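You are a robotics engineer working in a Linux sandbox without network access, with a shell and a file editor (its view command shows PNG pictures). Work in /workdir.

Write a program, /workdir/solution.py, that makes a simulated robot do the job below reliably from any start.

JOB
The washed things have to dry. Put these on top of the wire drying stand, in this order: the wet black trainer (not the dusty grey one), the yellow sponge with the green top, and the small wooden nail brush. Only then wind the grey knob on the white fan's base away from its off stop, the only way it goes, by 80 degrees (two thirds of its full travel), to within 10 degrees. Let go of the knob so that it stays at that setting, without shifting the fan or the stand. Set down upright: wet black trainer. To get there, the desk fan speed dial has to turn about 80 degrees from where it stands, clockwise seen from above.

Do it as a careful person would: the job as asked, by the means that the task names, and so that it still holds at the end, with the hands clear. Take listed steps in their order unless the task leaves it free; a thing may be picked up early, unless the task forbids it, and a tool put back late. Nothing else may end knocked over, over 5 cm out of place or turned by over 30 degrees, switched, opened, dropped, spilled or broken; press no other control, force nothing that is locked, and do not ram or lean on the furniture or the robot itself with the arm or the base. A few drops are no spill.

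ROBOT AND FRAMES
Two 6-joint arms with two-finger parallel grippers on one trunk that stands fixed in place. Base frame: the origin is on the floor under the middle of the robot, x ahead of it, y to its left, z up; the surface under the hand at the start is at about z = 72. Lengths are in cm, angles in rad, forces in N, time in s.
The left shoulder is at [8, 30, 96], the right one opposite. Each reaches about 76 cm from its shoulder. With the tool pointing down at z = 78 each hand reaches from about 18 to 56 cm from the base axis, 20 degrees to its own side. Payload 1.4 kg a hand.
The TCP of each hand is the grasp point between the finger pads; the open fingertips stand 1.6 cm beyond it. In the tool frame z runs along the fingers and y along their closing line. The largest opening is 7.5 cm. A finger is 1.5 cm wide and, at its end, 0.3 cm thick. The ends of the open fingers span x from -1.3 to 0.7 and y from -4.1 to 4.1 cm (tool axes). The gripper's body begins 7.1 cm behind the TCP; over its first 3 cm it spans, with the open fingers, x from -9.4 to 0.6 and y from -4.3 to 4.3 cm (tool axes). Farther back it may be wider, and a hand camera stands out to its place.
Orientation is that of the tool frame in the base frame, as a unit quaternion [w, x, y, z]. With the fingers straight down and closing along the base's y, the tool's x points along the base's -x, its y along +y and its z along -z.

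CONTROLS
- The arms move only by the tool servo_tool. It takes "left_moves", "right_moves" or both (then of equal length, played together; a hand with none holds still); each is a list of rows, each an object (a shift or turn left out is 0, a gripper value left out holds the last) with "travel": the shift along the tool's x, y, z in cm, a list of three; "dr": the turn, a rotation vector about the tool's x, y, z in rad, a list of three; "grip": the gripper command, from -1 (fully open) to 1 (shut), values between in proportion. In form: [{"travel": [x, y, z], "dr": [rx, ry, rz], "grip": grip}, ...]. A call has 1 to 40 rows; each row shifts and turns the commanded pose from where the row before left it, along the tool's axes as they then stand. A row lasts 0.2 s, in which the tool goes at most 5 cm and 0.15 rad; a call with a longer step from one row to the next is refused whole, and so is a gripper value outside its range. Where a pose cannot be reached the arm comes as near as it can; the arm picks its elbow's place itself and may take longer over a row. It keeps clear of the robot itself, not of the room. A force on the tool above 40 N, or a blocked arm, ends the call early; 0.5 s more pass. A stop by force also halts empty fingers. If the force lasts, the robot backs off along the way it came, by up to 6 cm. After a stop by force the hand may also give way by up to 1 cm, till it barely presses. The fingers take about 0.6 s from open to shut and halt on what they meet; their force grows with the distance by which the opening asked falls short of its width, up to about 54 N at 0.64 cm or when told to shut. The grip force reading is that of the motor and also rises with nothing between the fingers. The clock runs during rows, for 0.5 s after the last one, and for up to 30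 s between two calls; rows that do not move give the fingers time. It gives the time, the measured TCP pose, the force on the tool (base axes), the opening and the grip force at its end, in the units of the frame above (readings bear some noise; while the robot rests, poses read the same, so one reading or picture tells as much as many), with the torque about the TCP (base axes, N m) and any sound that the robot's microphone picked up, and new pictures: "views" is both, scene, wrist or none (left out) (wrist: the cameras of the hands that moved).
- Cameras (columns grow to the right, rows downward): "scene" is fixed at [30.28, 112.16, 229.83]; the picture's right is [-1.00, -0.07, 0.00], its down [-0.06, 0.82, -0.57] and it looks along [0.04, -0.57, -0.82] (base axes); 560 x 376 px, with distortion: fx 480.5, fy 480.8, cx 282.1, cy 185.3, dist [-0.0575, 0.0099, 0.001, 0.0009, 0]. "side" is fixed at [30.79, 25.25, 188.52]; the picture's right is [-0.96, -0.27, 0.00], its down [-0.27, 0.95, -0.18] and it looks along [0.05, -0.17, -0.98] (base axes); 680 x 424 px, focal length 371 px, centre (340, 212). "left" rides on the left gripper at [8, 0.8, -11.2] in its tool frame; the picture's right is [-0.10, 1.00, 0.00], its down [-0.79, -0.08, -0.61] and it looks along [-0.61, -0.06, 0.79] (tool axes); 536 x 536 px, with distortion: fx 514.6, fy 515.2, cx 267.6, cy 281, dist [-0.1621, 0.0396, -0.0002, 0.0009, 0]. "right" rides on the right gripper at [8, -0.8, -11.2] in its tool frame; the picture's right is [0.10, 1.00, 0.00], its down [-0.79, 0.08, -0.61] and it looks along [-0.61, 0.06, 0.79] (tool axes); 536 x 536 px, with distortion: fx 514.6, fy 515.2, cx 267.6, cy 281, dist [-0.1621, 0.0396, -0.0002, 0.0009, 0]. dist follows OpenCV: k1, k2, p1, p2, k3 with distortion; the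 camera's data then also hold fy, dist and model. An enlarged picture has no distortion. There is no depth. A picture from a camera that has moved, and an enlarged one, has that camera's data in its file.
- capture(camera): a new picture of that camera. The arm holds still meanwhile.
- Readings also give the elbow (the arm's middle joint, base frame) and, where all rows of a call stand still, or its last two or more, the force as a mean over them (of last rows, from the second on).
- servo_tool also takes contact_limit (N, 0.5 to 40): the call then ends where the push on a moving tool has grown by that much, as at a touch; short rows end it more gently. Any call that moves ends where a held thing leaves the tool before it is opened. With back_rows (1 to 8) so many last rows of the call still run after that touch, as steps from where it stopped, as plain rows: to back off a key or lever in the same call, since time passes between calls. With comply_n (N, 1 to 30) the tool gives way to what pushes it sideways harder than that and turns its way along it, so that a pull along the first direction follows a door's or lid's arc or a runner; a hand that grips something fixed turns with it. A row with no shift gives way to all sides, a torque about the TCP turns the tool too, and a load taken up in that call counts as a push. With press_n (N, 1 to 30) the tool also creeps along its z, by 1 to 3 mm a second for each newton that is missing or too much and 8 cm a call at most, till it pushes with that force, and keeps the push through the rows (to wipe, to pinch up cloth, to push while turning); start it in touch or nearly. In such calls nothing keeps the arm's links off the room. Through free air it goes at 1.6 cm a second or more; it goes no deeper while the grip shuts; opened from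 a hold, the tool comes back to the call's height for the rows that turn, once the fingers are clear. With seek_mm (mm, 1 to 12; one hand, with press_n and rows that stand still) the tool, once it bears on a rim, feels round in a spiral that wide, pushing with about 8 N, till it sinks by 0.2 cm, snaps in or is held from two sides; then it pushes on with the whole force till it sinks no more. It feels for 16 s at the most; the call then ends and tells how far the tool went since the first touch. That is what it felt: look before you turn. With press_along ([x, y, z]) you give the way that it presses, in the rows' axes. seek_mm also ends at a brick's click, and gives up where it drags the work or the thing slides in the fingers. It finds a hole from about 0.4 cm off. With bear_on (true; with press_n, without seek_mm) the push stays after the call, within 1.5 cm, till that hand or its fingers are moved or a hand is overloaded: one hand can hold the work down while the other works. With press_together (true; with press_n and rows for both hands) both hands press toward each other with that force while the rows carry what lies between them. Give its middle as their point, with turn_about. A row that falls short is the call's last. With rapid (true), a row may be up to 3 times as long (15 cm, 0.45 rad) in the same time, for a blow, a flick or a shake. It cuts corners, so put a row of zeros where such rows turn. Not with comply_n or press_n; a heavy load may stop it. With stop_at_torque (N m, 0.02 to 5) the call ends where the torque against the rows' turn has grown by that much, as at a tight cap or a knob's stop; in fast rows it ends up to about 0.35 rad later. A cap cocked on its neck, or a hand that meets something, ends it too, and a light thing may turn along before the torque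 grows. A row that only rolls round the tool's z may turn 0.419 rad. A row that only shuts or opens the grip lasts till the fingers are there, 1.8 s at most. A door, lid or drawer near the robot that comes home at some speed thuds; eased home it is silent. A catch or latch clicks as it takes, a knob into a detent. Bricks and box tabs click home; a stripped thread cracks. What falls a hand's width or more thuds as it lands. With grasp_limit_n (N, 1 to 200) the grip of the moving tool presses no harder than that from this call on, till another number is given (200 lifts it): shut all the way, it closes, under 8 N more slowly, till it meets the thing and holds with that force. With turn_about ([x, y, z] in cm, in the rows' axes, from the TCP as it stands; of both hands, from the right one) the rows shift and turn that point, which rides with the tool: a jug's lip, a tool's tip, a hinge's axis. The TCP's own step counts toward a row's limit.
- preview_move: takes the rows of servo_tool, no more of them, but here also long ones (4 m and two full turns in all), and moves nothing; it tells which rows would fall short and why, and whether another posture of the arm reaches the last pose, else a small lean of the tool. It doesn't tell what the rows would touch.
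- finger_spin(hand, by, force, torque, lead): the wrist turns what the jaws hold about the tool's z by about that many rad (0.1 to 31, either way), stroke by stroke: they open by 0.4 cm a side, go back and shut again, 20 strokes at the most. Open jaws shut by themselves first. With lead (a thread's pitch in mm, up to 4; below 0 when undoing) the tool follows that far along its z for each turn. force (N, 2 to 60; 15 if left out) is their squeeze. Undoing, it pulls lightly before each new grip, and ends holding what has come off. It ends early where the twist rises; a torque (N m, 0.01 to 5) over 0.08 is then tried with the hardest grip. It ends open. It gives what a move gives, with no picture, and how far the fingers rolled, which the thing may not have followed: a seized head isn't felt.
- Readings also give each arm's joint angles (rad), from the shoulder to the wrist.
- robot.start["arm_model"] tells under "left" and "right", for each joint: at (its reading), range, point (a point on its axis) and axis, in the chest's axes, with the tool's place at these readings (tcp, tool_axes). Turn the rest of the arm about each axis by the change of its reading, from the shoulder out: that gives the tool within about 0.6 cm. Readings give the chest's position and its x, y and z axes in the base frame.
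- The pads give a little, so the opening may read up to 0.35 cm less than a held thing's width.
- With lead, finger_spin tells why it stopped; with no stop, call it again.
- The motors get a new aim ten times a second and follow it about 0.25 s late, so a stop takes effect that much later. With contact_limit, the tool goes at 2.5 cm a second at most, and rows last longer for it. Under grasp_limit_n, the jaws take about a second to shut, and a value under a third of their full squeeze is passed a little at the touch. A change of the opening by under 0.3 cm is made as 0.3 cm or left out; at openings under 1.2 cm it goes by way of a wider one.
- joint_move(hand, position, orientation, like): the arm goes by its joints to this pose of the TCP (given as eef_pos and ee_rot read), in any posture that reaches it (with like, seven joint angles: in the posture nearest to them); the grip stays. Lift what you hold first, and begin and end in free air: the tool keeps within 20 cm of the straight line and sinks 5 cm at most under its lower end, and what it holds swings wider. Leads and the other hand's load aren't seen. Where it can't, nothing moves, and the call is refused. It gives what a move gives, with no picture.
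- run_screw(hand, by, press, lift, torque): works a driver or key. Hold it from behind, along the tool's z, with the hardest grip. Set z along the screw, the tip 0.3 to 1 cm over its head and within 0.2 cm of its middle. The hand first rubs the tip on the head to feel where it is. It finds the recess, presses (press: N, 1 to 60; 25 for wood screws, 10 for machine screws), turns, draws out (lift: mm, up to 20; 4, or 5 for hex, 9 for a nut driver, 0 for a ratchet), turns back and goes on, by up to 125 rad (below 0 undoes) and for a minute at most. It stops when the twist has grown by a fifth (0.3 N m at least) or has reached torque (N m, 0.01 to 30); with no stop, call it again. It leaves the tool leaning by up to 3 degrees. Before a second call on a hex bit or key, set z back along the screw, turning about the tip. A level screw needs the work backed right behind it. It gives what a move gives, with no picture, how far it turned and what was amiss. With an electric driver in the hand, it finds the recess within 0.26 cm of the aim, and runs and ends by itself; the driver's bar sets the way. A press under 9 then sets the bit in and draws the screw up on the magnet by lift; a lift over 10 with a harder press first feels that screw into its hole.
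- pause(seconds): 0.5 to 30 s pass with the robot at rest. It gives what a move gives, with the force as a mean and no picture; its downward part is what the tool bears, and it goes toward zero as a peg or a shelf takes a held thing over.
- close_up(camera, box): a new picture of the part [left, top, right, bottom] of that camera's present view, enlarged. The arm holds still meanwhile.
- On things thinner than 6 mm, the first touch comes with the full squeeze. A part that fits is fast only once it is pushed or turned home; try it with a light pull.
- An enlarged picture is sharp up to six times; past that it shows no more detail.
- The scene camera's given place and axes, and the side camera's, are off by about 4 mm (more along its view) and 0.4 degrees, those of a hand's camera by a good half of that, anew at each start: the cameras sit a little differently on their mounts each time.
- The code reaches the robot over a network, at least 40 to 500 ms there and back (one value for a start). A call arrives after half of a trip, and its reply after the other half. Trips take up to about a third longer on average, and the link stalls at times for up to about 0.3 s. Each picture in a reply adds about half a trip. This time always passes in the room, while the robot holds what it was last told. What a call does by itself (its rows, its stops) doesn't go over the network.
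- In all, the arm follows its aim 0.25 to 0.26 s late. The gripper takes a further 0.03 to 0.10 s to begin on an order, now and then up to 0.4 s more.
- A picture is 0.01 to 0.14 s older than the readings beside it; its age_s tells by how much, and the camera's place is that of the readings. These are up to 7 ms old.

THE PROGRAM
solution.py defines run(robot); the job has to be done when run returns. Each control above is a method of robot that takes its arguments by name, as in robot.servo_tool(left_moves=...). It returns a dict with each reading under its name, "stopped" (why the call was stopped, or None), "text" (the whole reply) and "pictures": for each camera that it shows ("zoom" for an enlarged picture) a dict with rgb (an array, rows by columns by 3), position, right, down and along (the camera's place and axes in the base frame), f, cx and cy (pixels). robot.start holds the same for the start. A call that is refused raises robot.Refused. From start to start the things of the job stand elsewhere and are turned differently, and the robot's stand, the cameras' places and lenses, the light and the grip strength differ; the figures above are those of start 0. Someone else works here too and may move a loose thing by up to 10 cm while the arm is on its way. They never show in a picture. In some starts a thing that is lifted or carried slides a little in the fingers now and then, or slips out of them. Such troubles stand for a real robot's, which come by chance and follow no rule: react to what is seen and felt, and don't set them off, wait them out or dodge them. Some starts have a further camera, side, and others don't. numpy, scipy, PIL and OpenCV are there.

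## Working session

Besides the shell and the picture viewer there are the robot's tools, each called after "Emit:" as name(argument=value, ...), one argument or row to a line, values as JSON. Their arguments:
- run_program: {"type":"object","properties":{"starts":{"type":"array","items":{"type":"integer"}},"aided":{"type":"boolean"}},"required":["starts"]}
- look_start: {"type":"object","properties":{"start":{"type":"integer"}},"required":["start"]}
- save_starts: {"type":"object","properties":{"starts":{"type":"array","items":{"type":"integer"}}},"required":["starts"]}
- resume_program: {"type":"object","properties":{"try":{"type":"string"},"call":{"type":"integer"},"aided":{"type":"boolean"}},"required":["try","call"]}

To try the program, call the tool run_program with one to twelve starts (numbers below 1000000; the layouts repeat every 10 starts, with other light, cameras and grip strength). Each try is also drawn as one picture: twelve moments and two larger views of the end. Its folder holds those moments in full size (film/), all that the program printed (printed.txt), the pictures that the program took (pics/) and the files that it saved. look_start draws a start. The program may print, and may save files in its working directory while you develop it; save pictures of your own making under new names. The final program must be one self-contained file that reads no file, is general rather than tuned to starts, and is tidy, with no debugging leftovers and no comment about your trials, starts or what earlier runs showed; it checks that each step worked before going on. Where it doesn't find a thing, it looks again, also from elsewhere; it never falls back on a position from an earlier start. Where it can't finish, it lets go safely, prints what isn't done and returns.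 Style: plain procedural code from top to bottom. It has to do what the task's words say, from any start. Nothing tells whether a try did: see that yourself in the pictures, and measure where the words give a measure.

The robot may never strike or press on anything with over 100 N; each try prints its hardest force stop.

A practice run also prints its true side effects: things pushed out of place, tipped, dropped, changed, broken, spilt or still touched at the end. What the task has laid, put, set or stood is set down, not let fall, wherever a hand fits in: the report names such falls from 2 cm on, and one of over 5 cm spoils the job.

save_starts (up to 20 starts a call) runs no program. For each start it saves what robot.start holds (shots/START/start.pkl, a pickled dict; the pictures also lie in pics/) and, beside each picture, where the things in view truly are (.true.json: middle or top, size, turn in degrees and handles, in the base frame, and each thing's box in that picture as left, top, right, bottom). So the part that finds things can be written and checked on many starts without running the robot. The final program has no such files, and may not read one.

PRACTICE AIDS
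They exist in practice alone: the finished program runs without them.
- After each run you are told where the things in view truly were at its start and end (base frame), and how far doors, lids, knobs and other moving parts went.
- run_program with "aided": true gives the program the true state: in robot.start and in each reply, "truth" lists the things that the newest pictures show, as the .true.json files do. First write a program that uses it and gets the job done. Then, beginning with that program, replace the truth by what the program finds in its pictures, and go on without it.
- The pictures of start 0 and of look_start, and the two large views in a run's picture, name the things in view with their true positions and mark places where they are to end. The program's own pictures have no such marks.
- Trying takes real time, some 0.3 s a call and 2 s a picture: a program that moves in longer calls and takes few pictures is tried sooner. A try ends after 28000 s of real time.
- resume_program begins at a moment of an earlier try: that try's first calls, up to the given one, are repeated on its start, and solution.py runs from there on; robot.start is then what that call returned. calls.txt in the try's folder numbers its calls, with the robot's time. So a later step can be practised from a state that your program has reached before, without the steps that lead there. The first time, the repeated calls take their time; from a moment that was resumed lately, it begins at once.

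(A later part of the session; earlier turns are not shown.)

```bash
cd /workdir && for d in runs/041*; do grep -v -E "truth|fit|path" $d/log.txt | awk -v d=${d#runs/041_start} 'BEGIN{printf "%s ",d} /== plan/{printf "%s %s:",substr($3,1,2),$7} /target/{printf " t%s",$4; f=1; next} f&&/grip 1.00/{printf " z%s w%s | ", $8,$13; f=0}'; echo; done; grep -B3 -A3 STOP runs/041_start12[16]/log.txt | cut -d/ -f3- | cut -c9-120| sed 's/  */ /g'; grep -B2 -A2 "left the" runs/023_start84/log.txt | cut -c1-120; grep "truth sponge" runs/023_start84/log.txt | tr -s ' \n' ' '
```

```text
113 tr 77.8: t78.6 z78.6 w0.72 | sp 74.3: t74.6 z74.4 w5.57 | br 74.3: t74.2 z74.1 w3.58 | 
114 tr 77.8: t77.9 z79.0 w0.58 | sp 74.3: t74.6 z74.6 w5.38 | br 74.3:br 74.5: t73.9 z73.8 w3.68 | 
120 tr 77.8:tr 77.8: t78.3 z78.3 w0.87 | sp 74.3: t74.9 z74.8 w5.34 | br 74.5: t73.9 z74.2 w5.36 | 
121 tr 77.8: t77.8 z79.0 w0.55 | sp 74.3: t75.1 z75.0 w5.33 | br 74.5: t75.4 z75.5 w3.73 | 
122 tr 77.8: t78.0 z77.9 w1.39 | sp 74.3: t74.6 z74.8 w4.99 | br 74.3: t74.2 z74.0 w3.55 | br 74.3: t73.7 z73.6 w3.57 | 
123 tr 77.8:tr 77.8: t79.1 z78.9 w0.71 | sp 74.3: t74.7 z74.5 w5.5 | br 74.3: t73.7 z74.0 w3.56 | 
124 tr 77.8: t78.7 z78.8 w1.12 | sp 74.3: t75.1 z75.0 w5.27 | br 74.3: t74.6 z74.5 w3.56 | 
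125 tr 77.8:tr 77.8: t77.7 z77.6 w0.65 | sp 74.3: t74.4 z74.4 w5.28 | br 74.3: t73.7 z73.9 w3.57 | 
126 tr 77.8: t78.5 z78.3 w0.66 | sp 74.3: t74.0 z73.9 w5.61 | br 74.5: t74.0 z74.7 w3.74 | 
127 tr 77.8: t78.6 z78.5 w0.7 | sp 74.3: t75.1 z75.3 w5.11 | br 74.3: t75.0 z75.2 w3.55 | 
 53.9 l n1 grip -0.17 28.8 38.2 82.7 -67.0 -8.3 27.9 w 4.39 F [-2 -1 0] 
 55.6 l n6 28.9 38.1 81.7 -67.1 -7.7 27.8 w 4.39 F [0 2 1] 
 aside 0.19
 58.0 l n5 28.4 37.5 78.9 -67.0 -8.5 28.8 w 4.39 F [-1 0 0] STOP stopped in row 5 (left hand): the force on 
 target 28.3 37.7 77.8 -67.1 -8.0 28.0
 truth wet trainer [33.3, 32.7, 77.5] -62.0 0 
 61.7 l n1 grip 1.00 27.9 37.3 79.0 -67.1 -9.8 28.7 w 0.55 F [-3 0 1] 

 193.8 l n1 grip -0.65 27.5 12.9 79.1 -106.5 14.6 20.5 w 6.16 F [0 2 2] 
 195.7 l n6 28.3 12.3 78.0 -106.3 15.1 21.3 w 6.16 F [0 0 1] 
 aside 0.20
 198.3 l n5 28.7 12.2 74.7 -106.1 14.7 21.2 w 6.16 F [ 1 0 -2] STOP stopped in row 5 (left hand): the force on
 target 29.1 12.2 74.0 -106.2 15.0 21.0
 200.4 l n1 grip 1.00 28.9 12.3 74.7 -106.2 14.8 21.0 w 3.74 F [-2 1 1] 
 201.9 l n1 grip 1.00 28.9 12.3 74.7 -106.2 14.8 21.0 w 3.72 F [-1 0 0] 
   path 40.5 21.1 97.6 4.1 8.1 11.8 > 46.7 12.5 97.8 -21.4 8.0 12.0 > 47.1 12.0 97.8 -22.7 8.0 12.0
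      truth wet trainer [32.0, 33.4, 77.5] 35.0 0 
  77.7 l n20  30.9 31.0 88.2 33.8 7.1 14.9 w 0.0 F [1 0 0] STOP stopped in row 4 (left hand): the held thing left the to
   path 26.0 32.1 94.0 22.2 3.5 15.0 > 21.3 33.0 99.6 10.5 0.0 14.8 > 21.0 33.0 100.0 10.0 0.0 15.0
  80.9 l n7  21.0 33.0 99.7 10.1 0.2 14.2 w 0.0 F [ 2 -1 -1]  
 truth sponge [29.2, -14.0, 73.6] truth sponge [28.8, -14.1, 78.0] truth sponge [56.9, -6.5, 90.5] truth sponge [56.7, -6.6, 89.9] truth sponge [56.8, -6.6, 86.5] truth sponge [56.9, -6.6, 86.4] 
```

```bash
cd /workdir && wc -l src/*.py && cat src/1_head.py src/2_shapes.py
```

```text
  118 src/1_head.py
  141 src/2_shapes.py
  309 src/3_vision.py
  267 src/4_plan.py
  181 src/5_motion.py
  306 src/6_job.py
   69 src/dev.py
 1391 total
"""Put the wet trainer, the sponge and the nail brush on the drying stand, then set the fan's knob.

Lengths are in cm and angles in rad. Things are found by fitting simple solid models to the
pictures: roughly with the fixed cameras, then finely with the camera of the hand that is to
take them. A thing's "place" is a 4 x 4 matrix. A hand's pose is a "station": x, y, z, heading,
sideways roll and forward lean of the fingers.
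"""
from itertools import product
from types import SimpleNamespace

import cv2
import numpy as np
from scipy.optimize import minimize
from scipy.spatial import ConvexHull
from scipy.spatial.transform import Rotation

DEG = np.pi / 180
UP = np.array([0.0, 0.0, 1.0])
TABLE_Z = 72.0
STAND_Z = TABLE_Z + 12.8
OPEN, KNOB_OPENING = 7.5, 5.4
THINGS = ["trainer", "sponge", "brush"]
SHOULDERS = {"left": np.array([6.0, 30.0, 96.0]), "right": np.array([6.0, -30.0, 96.0])}
PARKED = {"left": np.array([21, 33, 100, 10 * DEG, 0, 15 * DEG]),
          "right": np.array([21, -33, 100, -10 * DEG, 0, 15 * DEG])}


class Unfinished(Exception):
    """The job cannot be carried on."""


# ---------------------------------------------------------------- geometry

def unit(angle):
    return np.stack([np.cos(angle), np.sin(angle), 0 * angle], -1)


def wrap(angle, period=2 * np.pi):
    return (angle + period / 2) % period - period / 2


def dot(a, b):
    return (a * b).sum(-1)


def turn(vector):
    return cv2.Rodrigues(np.asarray(vector, float))[0]


def bearing(vector):
    return np.arctan2(vector[..., 1], vector[..., 0])


def place_at(position, axes):
    place = np.eye(4)
    place[:3, :3], place[:3, 3] = axes, position
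    return place


def apply(place, points):
    return np.asarray(points) @ place[:3, :3].T + place[:3, 3]


def nudged(place, shift, spin, pivot):
    """The place turned by a rotation vector about the pivot, and shifted."""
    axes = turn(spin)
    return place_at(pivot + shift - axes @ pivot, axes) @ place


def tool_axes(stations):
    angles = np.asarray(stations)[..., 3:] * [1, 1, -1] + [0, 0, np.pi]
    return Rotation.from_euler("ZXY", angles).as_matrix()


def tool_place(station):
    return place_at(station[:3], tool_axes(station))


def station_of(place):
    heading, roll, pitch = Rotation.from_matrix(place[:3, :3]).as_euler("ZXY")
    return np.array([*place[:3, 3], heading, roll, wrap(np.pi - pitch)])


def raised(stations, height):
    return stations + np.array([0, 0, height, 0, 0, 0])


def backed(grip, height):
    """Above a grip in the plane of the fingers, and drawn back so that their camera sees it."""
    heading, roll, lean = grip[3:]
    back = 1.6 * max(0, height - LOW) * np.tan(lean) * unit(heading)
    aside = height * np.tan(roll) * unit(heading + np.pi / 2)
    return raised(grip, height) - [*(back + aside), 0, 0, 0]


def distance(a, b):
    """How far apart two stations are; a turn counts by what it does 25 cm away."""
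    return max(np.linalg.norm((b - a)[:3]), 25 * np.linalg.norm((b - a)[3:]))


def route(stations, step):
    """Stations along the straight legs between the given ones, about step cm apart."""
    path = [stations[0]]
    for a, b in zip(stations, stations[1:]):
        path.extend(np.linspace(a, b, int(distance(a, b) / step) + 2)[1:])


def climb(score, steps, trials):
    """Maximise score, starting from zero with these step sizes; return the argument and value."""
    ways = np.diag(np.array(steps, float))[np.flatnonzero(steps)]
    start = np.zeros(len(ways))
    best = minimize(lambda x: -score(x @ ways), start, method="Nelder-Mead",
                    options={"initial_simplex": np.vstack([start, np.eye(len(ways))]),
                             "maxfev": trials, "xatol": 0.02, "fatol": np.inf})
    return best.x @ ways, -best.fun


# ---------------------------------------------------------------- models
# A model is a list of convex parts, each with a colour. Its origin is the middle of its foot.

def block(xs, ys, zs):
    return np.array(list(product(xs, ys, zs)), float)


def rounded(length, width, radius, zs):
    corners = block([radius - length / 2, length / 2 - radius],
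                    [radius - width / 2, width / 2 - radius], zs)
    rim = radius * unit(np.arange(12) * 30 * DEG)
    points = (corners[:, None] + rim).reshape(-1, 3)
    return points[ConvexHull(points).vertices]


def lathe(centre, axis, *sections):
    """A solid of revolution about the x (0) or z (2) axis, from (offset, radius) sections."""
    circle = np.roll(unit(np.arange(16) * 22.5 * DEG), axis + 1, 1)
    return np.vstack([centre + np.eye(3)[axis] * at + radius * circle for at, radius in sections])


def trainer_model():
    # From heel to toe: x, the sole's two edges, the upper's height and its two edges.
    ribs = [(-11.4, -0.9, 0.5, 8.6, -0.3, 0.1), (-10.0, -2.9, 3.0, 8.5, -2.0, 1.6),
            (-7.0, -3.5, 3.5, 7.8, -2.7, 2.6), (-3.5, -3.4, 3.3, 8.0, -2.4, 2.0),
            (-0.5, -3.6, 3.2, 8.8, -2.3, 2.1), (3.0, -4.6, 4.4, 7.1, -1.7, 1.9),
            (6.0, -4.5, 4.7, 5.5, -2.5, 3.1), (9.5, -3.5, 4.2, 5.2, -1.4, 2.5),
            (12.0, -1.9, 3.0, 3.9, -1.0, 2.4), (13.2, 0.2, 1.2, 3.0, -0.3, 0.8)]
    sole, upper = [], []
    for x, right, left, height, top_right, top_left in ribs:
        spring = np.interp(x, [6, 13], [0, 1.1])
        sole.append(block([x], [right, left], [spring, spring + 2]))
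        upper.append(np.vstack([block([x], [right, left], [spring + 2]),
                                block([x], [top_right, top_left], [height])]))
    spans = [(0, 3), (2, 5), (4, 10)]
    opening = rounded(8.6, 4.4, 2.1, [7.9, 8.0]) + [-5.8, 0, 0]
    return ([("white", np.vstack(sole[a:b])) for a, b in spans]
            + [("charcoal", np.vstack(upper[a:b])) for a, b in spans] + [("black", opening)])


def finger_parts(opening):
    """The two fingers, in tool axes."""
    # From tip to root: the span along x, the thickness and z.
    ribs = [((-0.5, 0.7), 0.2, 1.35), ((-2.8, 0.75), 0.65, -1.5), ((-9.4, 0.6), 2.7, -5.3)]
    sections = [block(xs, [opening / 2, opening / 2 + thick], [z]) for xs, thick, z in ribs]
    return [np.vstack(sections[i:i + 2]) * [1, side, 1] for i in (0, 1) for side in (1, -1)]


STAND_HALF = np.array([15.3, 12.8])
KNOB = np.array([-6.0, 0, 0])  # The fan faces along its own -x; the knob is at the front.
MODELS = {
    "trainer": trainer_model(),
    "sponge": [("yellow", rounded(9, 6, 0.6, [0, 2.4])), ("green", rounded(9, 6, 0.6, [2.4, 3.2]))],
    "brush": [("bristle", rounded(8.4, 2.8, 1.0, [0, 1.5])),
              ("wood", rounded(9.5, 3.6, 1.3, [1.5, 3.3]))],
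    "stand": [("wires", block([-15.3, 15.3], [-12.8, 12.8], [12.6]))]
    + [("rod", block([x - 0.25, x + 0.25], [-12.8, 12.8], [12.4, 12.8])) for x in (-15, 15)]
    + [("rod", block([-15.3, 15.3], [y - 0.25, y + 0.25], [12.4, 12.8])) for y in (-12.5, 12.5)],
    "fan": [("casing", lathe([0, 0, 26.5], 0, (2, 5.5), (8, 5.3), (11.5, 4))),
            ("cage", lathe([0, 0, 26.5], 0, (-7.5, 5), (-6, 11), (-3.15, 13.4), (1.5, 8))),
            ("blades", lathe([0, 0, 26.5], 0, (-4.2, 10.5), (-2, 10.5))),
            ("white", lathe([0, 0, 0], 2, (0, 10.2), (1.1, 10.2), (3.6, 3))),
            ("white", lathe(KNOB, 2, (1, 3.3), (3.6, 3.3))),
            ("white", lathe([0.5, 0, 0], 2, (3, 1.7), (13, 1.7))),
            ("spot", lathe(KNOB, 2, (3.6, 1.6), (5.05, 1.5)))],
    "knob": [("grey", lathe([0, 0, 0], 2, (3.6, 1.58), (4.88, 1.45), (5.03, 1.31))),
             ("grey", np.vstack([block([-1.4, 1.4], [-0.39, 0.39], [5.0, 5.97]),
                                 block([-1.34, 1.34], [-0.33, 0.33], [6.03])])),
             ("pointer", block([0.57, 1.41], [-0.1, 0.1], [6.17, 6.24]))],
}
MODELS["foot"] = MODELS["fan"][3:]
MODELS["profile"] = [("dark", part) for _, part in MODELS["knob"][:2]]
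MODELS["fingers"] = [("dark", part) for part in finger_parts(KNOB_OPENING)]
MODELS["open fingers"] = [("dark", part) for part in finger_parts(OPEN)]
MODELS["collar"] = [(colour, part * [1, 1, 1.15]) for colour, part in MODELS["trainer"]
                    if part[:, 0].max() < 0]
CORNERS = {name: np.vstack([part for _, part in model]) for name, model in MODELS.items()}
PALM = block([-9.4, 0.6], [-6.4, 6.4], [-9.5, -5.3])
TRUNK = block([-9, 15.5], [-42, 42], [83, 89.3])


def middle_of(name, place):
    return apply(place, (CORNERS[name].min(0) + CORNERS[name].max(0)) / 2)


def shifted_by(name, old, new):
    return np.linalg.norm(apply(new, CORNERS[name]) - apply(old, CORNERS[name]), axis=1).max()


def resting(name, point, heading, roll):
    """The place of a thing that lies on this point, rolled about its long axis."""
    axes = turn(UP * heading) @ turn([roll, 0, 0])
    if not roll:
        return place_at(point, axes)
    corners = CORNERS[name] @ axes.T
    middle = middle_of(name, place_at(0, axes))
    return place_at(point - np.array([*middle[:2], corners[:, 2].min()]), axes)


def stand_margin(world, point):
    """How far inside the edge of the stand's top this point lies, seen from above."""
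    return (STAND_HALF - abs(apply(np.linalg.inv(world.places["stand"]), point)[..., :2])).min(-1)


def hand_balls(opening):
    """Balls (x, y, z, radius in tool axes) that stand in for the hand; the first six are tips."""
    finger = [(-0.3, 0.2, 1.1, 0.5), (-0.3, 0.5, -1.0, 0.8), (-2.2, 0.5, -1.3, 0.8),
              (-0.6, 0.9, -3.6, 1.2), (-4.6, 0.9, -3.6, 1.2), (-0.8, 1.2, -6.0, 1.5),
              (-8.0, 1.2, -6.2, 1.5)]
    balls = [(x, side * (opening / 2 + y), z, r) for x, y, z, r in finger for side in (1, -1)]
    balls += [(x, y, -8.8, 2.0) for x in (-7.6, -4.4, -1.2) for y in (-3.2, 0, 3.2)]
    balls += [(-4.4, 0, -12.5, 3.4), (-4.4, 0, -17, 3.8), (1.5, 0, -14.5, 1.0),
              (4.8, 0, -12.9, 1.0), (8, 0, -11.2, 1.7)]
    return np.array(balls)


def arm_posture(hand, stations):
    """Balls for the arm's links at these stations, and the reach (cm) that it has to spare."""
    upper, fore = 26.39, 25.23
    axes = tool_axes(stations)
    wrist = stations[:, :3] - axes @ [4.44, 0, 16.61]
    swing = bearing(wrist - SHOULDERS[hand])
    out, across = unit(swing), unit(swing + np.pi / 2)
    pitch = np.arctan2(dot(axes[..., 2], out), axes[:, 2, 2]) % (2 * np.pi)
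    link = np.sin(pitch)[:, None] * out + np.cos(pitch)[:, None] * UP
    back = np.cross(across, link)
    roll = np.arctan2(dot(axes[..., 0], np.cross(axes[..., 2], back)), dot(axes[..., 0], back))
    shoulder, joint = SHOULDERS[hand] + 2 * out, wrist - 7.41 * link
    ahead, above = dot(joint - shoulder, out), (joint - shoulder)[:, 2]
    span = np.hypot(ahead, above)
    bend = np.arccos(np.clip((span ** 2 - upper ** 2 - fore ** 2) / (2 * upper * fore), -1, 1))
    lift = np.arctan2(ahead, above) - np.arctan2(fore * np.sin(bend), upper + fore * np.cos(bend))
    elbow = shoulder + upper * (np.sin(lift)[:, None] * out + np.cos(lift)[:, None] * UP)
    leeway = np.min([1.536 - abs(pitch - lift - bend - 0.241), 2.06 - abs(roll), 2.81 - bend,
                     1.536 + lift, 1.4 - abs(np.arcsin(dot(axes[..., 2], across))),
                     2.9 - abs(stations[:, 3])], 0)
    links = [wrist - 6.5 * back, wrist, *np.linspace(joint, elbow, 6),
             *np.linspace(elbow, shoulder, 6)[1:], shoulder - 4 * UP]
    return np.stack(links, 1), np.minimum(upper + fore - span, 15 * leeway)
```

```bash
cd /workdir && cat src/3_vision.py
```

```text
# ---------------------------------------------------------------- seeing

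COLOURS = ["table", "white", "charcoal", "black", "yellow", "green", "bristle", "wood", "wires",
           "rod", "casing", "cage", "blades", "spot", "grey", "pointer", "dark"]
KEY_COLOURS = {"trainer": ["charcoal"], "sponge": ["green", "yellow"], "brush": ["wood"],
               "stand": ["wires"], "fan": ["white"], "foot": ["white"], "knob": ["grey"],
               "collar": ["charcoal"], "profile": ["dark"], "fingers": ["dark"], "open fingers": ["dark"]}
KEY_HEIGHTS = {"trainer": 5, "sponge": 3, "brush": 3, "stand": 12.6, "fan": 1.5}
HEADINGS = {"trainer": range(0, 360, 45), "sponge": range(0, 180, 45), "brush": range(0, 180, 45),
            "stand": range(0, 180, 45), "fan": range(-120, 121, 20)}
RESTING_ROLLS = {"trainer": (0, 100, -100), "sponge": (0, 180, 90, -90), "brush": (0, 180, 90, -90)}
PART_OF = {"foot": "fan", "knob": "fan", "profile": "fan", "fingers": "fan", "collar": "trainer"}
FAINT = ["bristle", "casing", "cage", "blades"]
RANGE = (20, 76), (-48, 62)
VIEW_RADII = {"trainer": 24, "sponge": 14, "brush": 14, "stand": 32, "fan": 32, "foot": 14, "knob": 2.8,
              "collar": 10}


def project(picture, points):
    """Where points lie in a picture, lens distortion included."""
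    offset = points - picture["position"]
    depth = np.maximum(offset @ picture["along"], 1e-3)
    x, y = offset @ picture["right"] / depth, offset @ picture["down"] / depth
    k1, k2, p1, p2, k3 = picture.get("dist", np.zeros(5))
    r2 = np.minimum(x * x + y * y, 1.2)
    gain = 1 + r2 * (k1 + r2 * (k2 + r2 * k3))
    x, y = (x * gain + 2 * p1 * x * y + p2 * (r2 + 2 * x * x),
            y * gain + 2 * p2 * x * y + p1 * (r2 + 2 * y * y))
    return np.stack([picture["cx"] + picture["f"] * x,
                     picture["cy"] + picture.get("fy", picture["f"]) * y], -1)


def fill(view, image, points, value):
    """Paint the outline of a convex solid into an image of this view."""
    seen = (points - view.position) @ view.lens
    pixels = (16 * seen[:, :2] / np.maximum(seen[:, 2:], 1.0)).astype(np.int32)
    if seen[:, 2].max() > 1:
        cv2.fillConvexPoly(image, cv2.convexHull(pixels), value, shift=4)


def ground(view, height):
    """The point at this height that each pixel of the view looks at."""
    reach = (height - view.position[2]) / np.minimum(view.rays[..., 2:], -1e-3)
    return view.position + view.rays * reach


def within(points, xs, ys):
    x, y = points[..., 0], points[..., 1]
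    return (x > xs[0]) & (x < xs[1]) & (y > ys[0]) & (y < ys[1])


def disc(radius):
    return cv2.getStructuringElement(cv2.MORPH_ELLIPSE, (2 * max(1, round(radius)) + 1,) * 2)


def hull_of(mask):
    """The convex hull of a mask, less its specks."""
    hull = cv2.morphologyEx(np.uint8(mask), cv2.MORPH_OPEN, disc(4))
    return cv2.fillConvexPoly(hull, cv2.convexHull(cv2.findNonZero(hull)), 1) if hull.any() else hull


def robot_mask(world, view):
    mask = np.zeros(view.rays.shape[:2], np.uint8)
    for hand in SHOULDERS:
        at, opening = station(world, hand), world.readings[hand + "_grip_width"]
        if np.linalg.norm(at[:3] - view.position) < 15:
            own = np.zeros_like(mask)
            for part in [PALM, *finger_parts(opening)]:
                fill(view, own, apply(tool_place(at), part), 1)
            mask |= cv2.dilate(own, disc(0.018 * view.focal))
            continue
        balls = hand_balls(opening)
        centres = np.vstack([apply(tool_place(at), balls[:, :3]), arm_posture(hand, at[None])[0][0]])
        radii = np.pad(balls[:, 3] + 1.3, (0, len(centres) - len(balls)), constant_values=5.5)
        for centre, radius in zip(centres, radii):
            if (centre - view.position) @ view.axes[2] > 10:
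                fill(view, mask, centre + radius * unit(np.arange(12) * 30 * DEG) @ view.axes, 1)
    if world.held:
        carried = tool_place(station(world, world.held.hand)) @ world.held.in_hand
        fill(view, mask, apply(carried, 1.2 * CORNERS[world.held.name]), 1)
    if ((TRUNK - view.position) @ view.axes[2]).min() > 10:
        fill(view, mask, TRUNK, 1)
    return mask


def things_mask(world, view, names):
    mask = np.zeros(view.valid.shape, np.uint8)
    for name in names:
        if (world.places[name][:3, 3] - view.position) @ view.axes[2] > 5:
            for _, part in MODELS[name]:
                fill(view, mask, apply(world.places[name], part), 1)
    return cv2.dilate(mask, disc(0.6 * view.scale)) > 0


def grade_colours(world, view, rgb):
    """For each colour, how much each pixel looks like it (-1 to 1), judged against the table."""
    def above(value, limit, width):
        return np.clip((value - limit) / width, -1, 1)

    def every(*grades):
        return np.min(grades, 0)

    logs = np.log(cv2.GaussianBlur(rgb, (0, 0), 0.8) + 6)
    tones = np.dstack([logs[..., 0] - logs[..., 1], logs[..., 2] - logs[..., 1], logs[..., 1]])
    bare = view.valid & within(ground(view, TABLE_Z), (24, 75), (-42, 70))
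    bare &= ~things_mask(world, view, world.places.keys() - {"stand"})
    samples = tones[bare if bare.sum() > 200 else view.valid]
    pinkness = samples[:, 0] + samples[:, 1]
    reference = np.median(samples[pinkness >= np.percentile(pinkness, 45)], 0)
    red, blue, light = np.moveaxis(tones - reference, -1, 0)

    pink = red + blue + 0.08 * light
    table = every(above(pink, -0.17, 0.06), above(blue, -0.15, 0.07), above(-red, -0.25, 0.1))
    white = every(above(light, 0.45, 0.2), above(-red, 0.05, 0.05), above(blue, -0.2, 0.08))
    wood = every(above(light, 0.15, 0.2), above(-blue, 0.13, 0.08),
                 above(blue, -0.5, 0.1), above(red + 0.2 * light, -0.15, 0.08))
    wood = np.maximum(wood, above(rgb[..., 1], 243, 6).clip(-1, 0.7))  # It may be overexposed.
    wood = np.minimum(wood, 0.25 + hull_of(view.valid & (table > 0.5)))  # The room has wood, too.
    sharp = np.log(rgb[..., 1] + 6)
    thin = cv2.morphologyEx(sharp, cv2.MORPH_TOPHAT, disc(0.6 * view.scale))
    mesh = cv2.morphologyEx(thin, cv2.MORPH_CLOSE, disc(1.1 * view.scale))
    mesh = np.log(cv2.morphologyEx(mesh, cv2.MORPH_OPEN, disc(1.1 * view.scale)) + 0.02)
    wires = above(mesh - np.percentile(mesh[view.valid], 35), 0.5, 0.3)
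    spot = cv2.morphologyEx(light, cv2.MORPH_BLACKHAT, disc(2.3 * view.scale))
    sky = cv2.dilate(above(blue - red, 0.42, 0.1), disc(1.0 * view.scale))
    shade = np.log(rgb.max(-1) + 6)
    view.light = light
    view.tones = tones - reference #DEV
    view.reference = reference #DEV
    return {
        "table": table,
        "white": white,
        "charcoal": every(above(-pink, 0.17, 0.06), above(-light, -0.5, 0.15),
                          above(red, -0.46, 0.06), above(blue, -0.24, 0.06)),
        "black": above(-light, 1.15, 0.4),
        "yellow": every(above(-blue, 0.3, 0.12), above(-pink, 0.35, 0.12), above(red, -0.4, 0.1)),
        "green": every(above(-red, 0.36, 0.12), above(-blue, 0.12, 0.08)),
        "bristle": 0.3 * above(-light, 0.4, 0.25),
        "wood": wood,
        "wires": wires,
        "rod": wires + 3 * above(thin, 0.3, 0.3) + 2,
        "casing": 0.3 * white,
        "cage": 0.1 * np.maximum(wires, white),
        "blades": 0.1 * np.maximum(wires, white) + 0.4 * (sky + 1),
        "spot": 4 * every(above(spot, 0.42, 0.2), above(light + spot, 0.5, 0.2)) + 3,
        "grey": above(-light, -np.percentile(light[view.valid], [4, 55]).mean(), 0.15),
        "pointer": 0 * light,
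        "dark": above(cv2.GaussianBlur(shade, (0, 0), 0.4 * view.scale), shade, 0.2),
    }


def make_view(world, picture, centre, radius, size=220):
    """Re-aim a picture at a ball of this radius, undistorted, with the robot masked out."""
    position = np.array(picture["position"], float)
    distance = np.linalg.norm(centre - position)
    along = (centre - position) / distance
    right = np.cross(picture["down"], along)
    right /= np.linalg.norm(right)
    axes = np.array([right, np.cross(along, right), along])
    scale, middle = size / 2 / radius, (size - 1) / 2
    focal = scale * distance
    rows, columns = (np.mgrid[:size, :size] - middle) / focal
    view = SimpleNamespace(position=position, axes=axes, scale=scale, focal=focal,
                           lens=axes.T @ [[focal, 0, 0], [0, focal, 0], [middle, middle, 1]],
                           rays=np.dstack([columns, rows, np.ones_like(rows)]) @ axes)
    pixels = project(picture, position + view.rays).astype(np.float32)
    height, width = picture["rgb"].shape[:2]
    view.valid = within(pixels, (1, width - 2), (1, height - 2)) & (robot_mask(world, view) == 0)
    if view.valid.sum() < 500:
        return None
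    smooth = cv2.GaussianBlur(picture["rgb"].astype(np.float32), (0, 0), 0.4 * picture["f"] / focal)
    view.rgb = cv2.remap(smooth, pixels, None, cv2.INTER_LINEAR, borderMode=cv2.BORDER_REPLICATE)
    grades = grade_colours(world, view, view.rgb)
    view.grades = np.array([0 * view.light] + [grades[colour] for colour in COLOURS], np.float32)
    return view


def grade_of(view, colours):
    return view.grades[[1 + COLOURS.index(colour) for colour in colours]].max(0)


def visible(world, view, name, place):
    """The pixels in which neither the robot nor another known thing stands before this one."""
    def stands_before(other):
        if other == "stand":
            return place[2, 3] < STAND_Z - 4
        offset = (world.places[other] - place)[:3, 3]
        return name == "stand" or offset @ (view.position - place[:3, 3]) > 0

    others = world.places.keys() - {PART_OF.get(name, name)}
    return view.valid & ~things_mask(world, view, filter(stands_before, others))


def paint(view, name, place):
    """An image that holds, for each pixel, the colour of the model's part seen there."""
    labels = np.zeros(view.valid.shape, np.uint8)
    from_above = (view.position - place[:3, 3]) @ place[:3, 2] > 0
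    for colour, part in MODELS[name][::1 if from_above else -1]:
        fill(view, labels, apply(place, part), 1 + COLOURS.index(colour))
    return labels


def fit(world, views, name, guesses, steps):
    """Move each guessed place until the model covers its colours; return the best and its quality.

    The quality (up to 1) tells how well the thing stands out from what lies around it.
    """
    views = list(filter(None, views))
    if not views:
        return guesses[0], 0.0
    masks = [visible(world, view, name, guesses[0]) for view in views]
    grades = [(view.grades * mask).ravel() for view, mask in zip(views, masks)]
    pixels = np.arange(masks[0].size)
    steps = np.array(steps, float)

    def changed(guess, change):
        # Shifts go along the thing's own axes or, if all three are free, along those of the view.
        ways = views[0].axes if steps[:3].all() else turn(-UP * bearing(guess[:3, 0]))
        return nudged(guess, change[:3] @ ways, change[3:], middle_of(name, guess))

    def cover(guess, change):
        if (abs(change) > 4 * steps).any():
            return -1e9
        place = changed(guess, change)
        return sum(grade[paint(view, name, place).ravel() * np.intp(len(pixels)) + pixels].sum()
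                   for view, grade in zip(views, grades))

    def settle(guess, change, share, trials):
        more, value = climb(lambda x: cover(guess, change + x), share * steps, trials)
        return value, guess, change + more

    found = [(0, guess, np.zeros(6)) for guess in guesses]
    for keep, share, trials in ((None, 1, 35), (3, -0.7, 100), (1, 0.4, 400), (1, -0.3, 400)):
        found = sorted((settle(*start, share, trials) for _, *start in found[:keep]),
                       key=lambda result: -result[0])
    place = changed(*found[0][1:])
    inner, outer, shown = [], [], 0.0
    for view, mask in zip(views, masks):
        labels = paint(view, name, place)
        body = ~np.isin(labels, [0] + [1 + COLOURS.index(colour) for colour in FAINT])
        ring = (cv2.dilate(np.uint8(body), disc(2 * view.scale)) > 0) & (labels == 0) & mask
        inner.append(np.take_along_axis(view.grades, labels[None], 0)[0][body & mask])
        outer.append((grade_of(view, ["table"]) - grade_of(view, KEY_COLOURS[name]))[ring] / 2)
        shown = max(shown, len(inner[-1]) / max(1, body.sum()))
    inner, outer = np.concatenate(inner), np.concatenate(outer)
    if shown < 0.25 or len(outer) < 50:
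        return place, 0.0
    return place, (inner.clip(-1, 1).mean() + outer.mean()) / 2


def fit_near(world, name, place, pictures, steps):
    """Fit a thing close to a given place."""
    views = [make_view(world, picture, middle_of(name, place), VIEW_RADII[name])
             for picture in pictures if picture]
    return fit(world, views, name, [place], steps)


def hunches(view, name, height, count):
    """The likeliest points for the thing's middle, at this height, within the arms' range."""
    points = ground(view, height)
    grade = grade_of(view, KEY_COLOURS[name]) * view.valid
    width = 0.17 * np.ptp(CORNERS[name][:, 1]) * view.scale
    around = (grade_of(view, ["table"]) - grade) * view.valid
    heat = cv2.GaussianBlur(grade, (0, 0), width) + 0.4 * cv2.GaussianBlur(around, (0, 0), 3 * width)
    heat[~(view.valid & within(points, *RANGE))] = -9
    for _ in range(count):
        peak = np.unravel_index(heat.argmax(), heat.shape)
        if heat[peak] > 0:
            yield points[peak]
        heat[np.linalg.norm(points - points[peak], axis=-1) < 0.45 * VIEW_RADII[name]] = -9


def fit_any_way(world, pictures, name, point):
    """Fit a thing that rests on about this point; once handled, it may also have fallen over.

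    A place far from where it was last known to be is less likely, which lowers the quality.
    """
    centre = point + UP * (KEY_HEIGHTS[name] + 14 * (name == "fan"))
    views = [make_view(world, picture, centre, VIEW_RADII[name]) for picture in pictures]
    rolls = RESTING_ROLLS[name] if name in world.handled else [0]
    guesses = [resting(name, point, heading * DEG, roll * DEG)
               for heading in HEADINGS[name] for roll in rolls]
    place, quality = fit(world, views, name, guesses, [2, 2, 0, 0, 0, 0.3])
    strayed = np.linalg.norm((place - world.places.get(name, place))[:2, 3])
    return place, quality * within(place[:3, 3], *RANGE) - 0.01 * np.clip(strayed - 12, 0, 25)


def search(world, pictures, name):
    """Look for a thing in these pictures, on the table and, once handled, on the stand."""
    wide, points = [], []
    for picture in pictures:
        distance = np.linalg.norm(picture["position"] - [48, 0, TABLE_Z])
        wide.append(make_view(world, picture, picture["position"] + distance * picture["along"],
                              distance * min(0.65, picture["cx"] / picture["f"]), 440))
    for view, support in product(filter(None, wide), (TABLE_Z, STAND_Z)):
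        if support == TABLE_Z or name in world.handled:
            for point in hunches(view, name, support + KEY_HEIGHTS[name], 4):
                point = np.array([*point[:2], support])
                if (all(np.linalg.norm(point - other) > 4 for other in points)
                        and (support == TABLE_Z or stand_margin(world, point) > -3)):
                    points.append(point)
    if not points:
        return None, 0.0
    place, quality = max((fit_any_way(world, pictures, name, point) for point in points),
                         key=lambda result: result[1])
    if name == "fan":
        # Its foot is round, so its heading only shows clearly once the foot has been found.
        return fit_any_way(world, pictures, name, place[:3, 3])
    return place, quality
```

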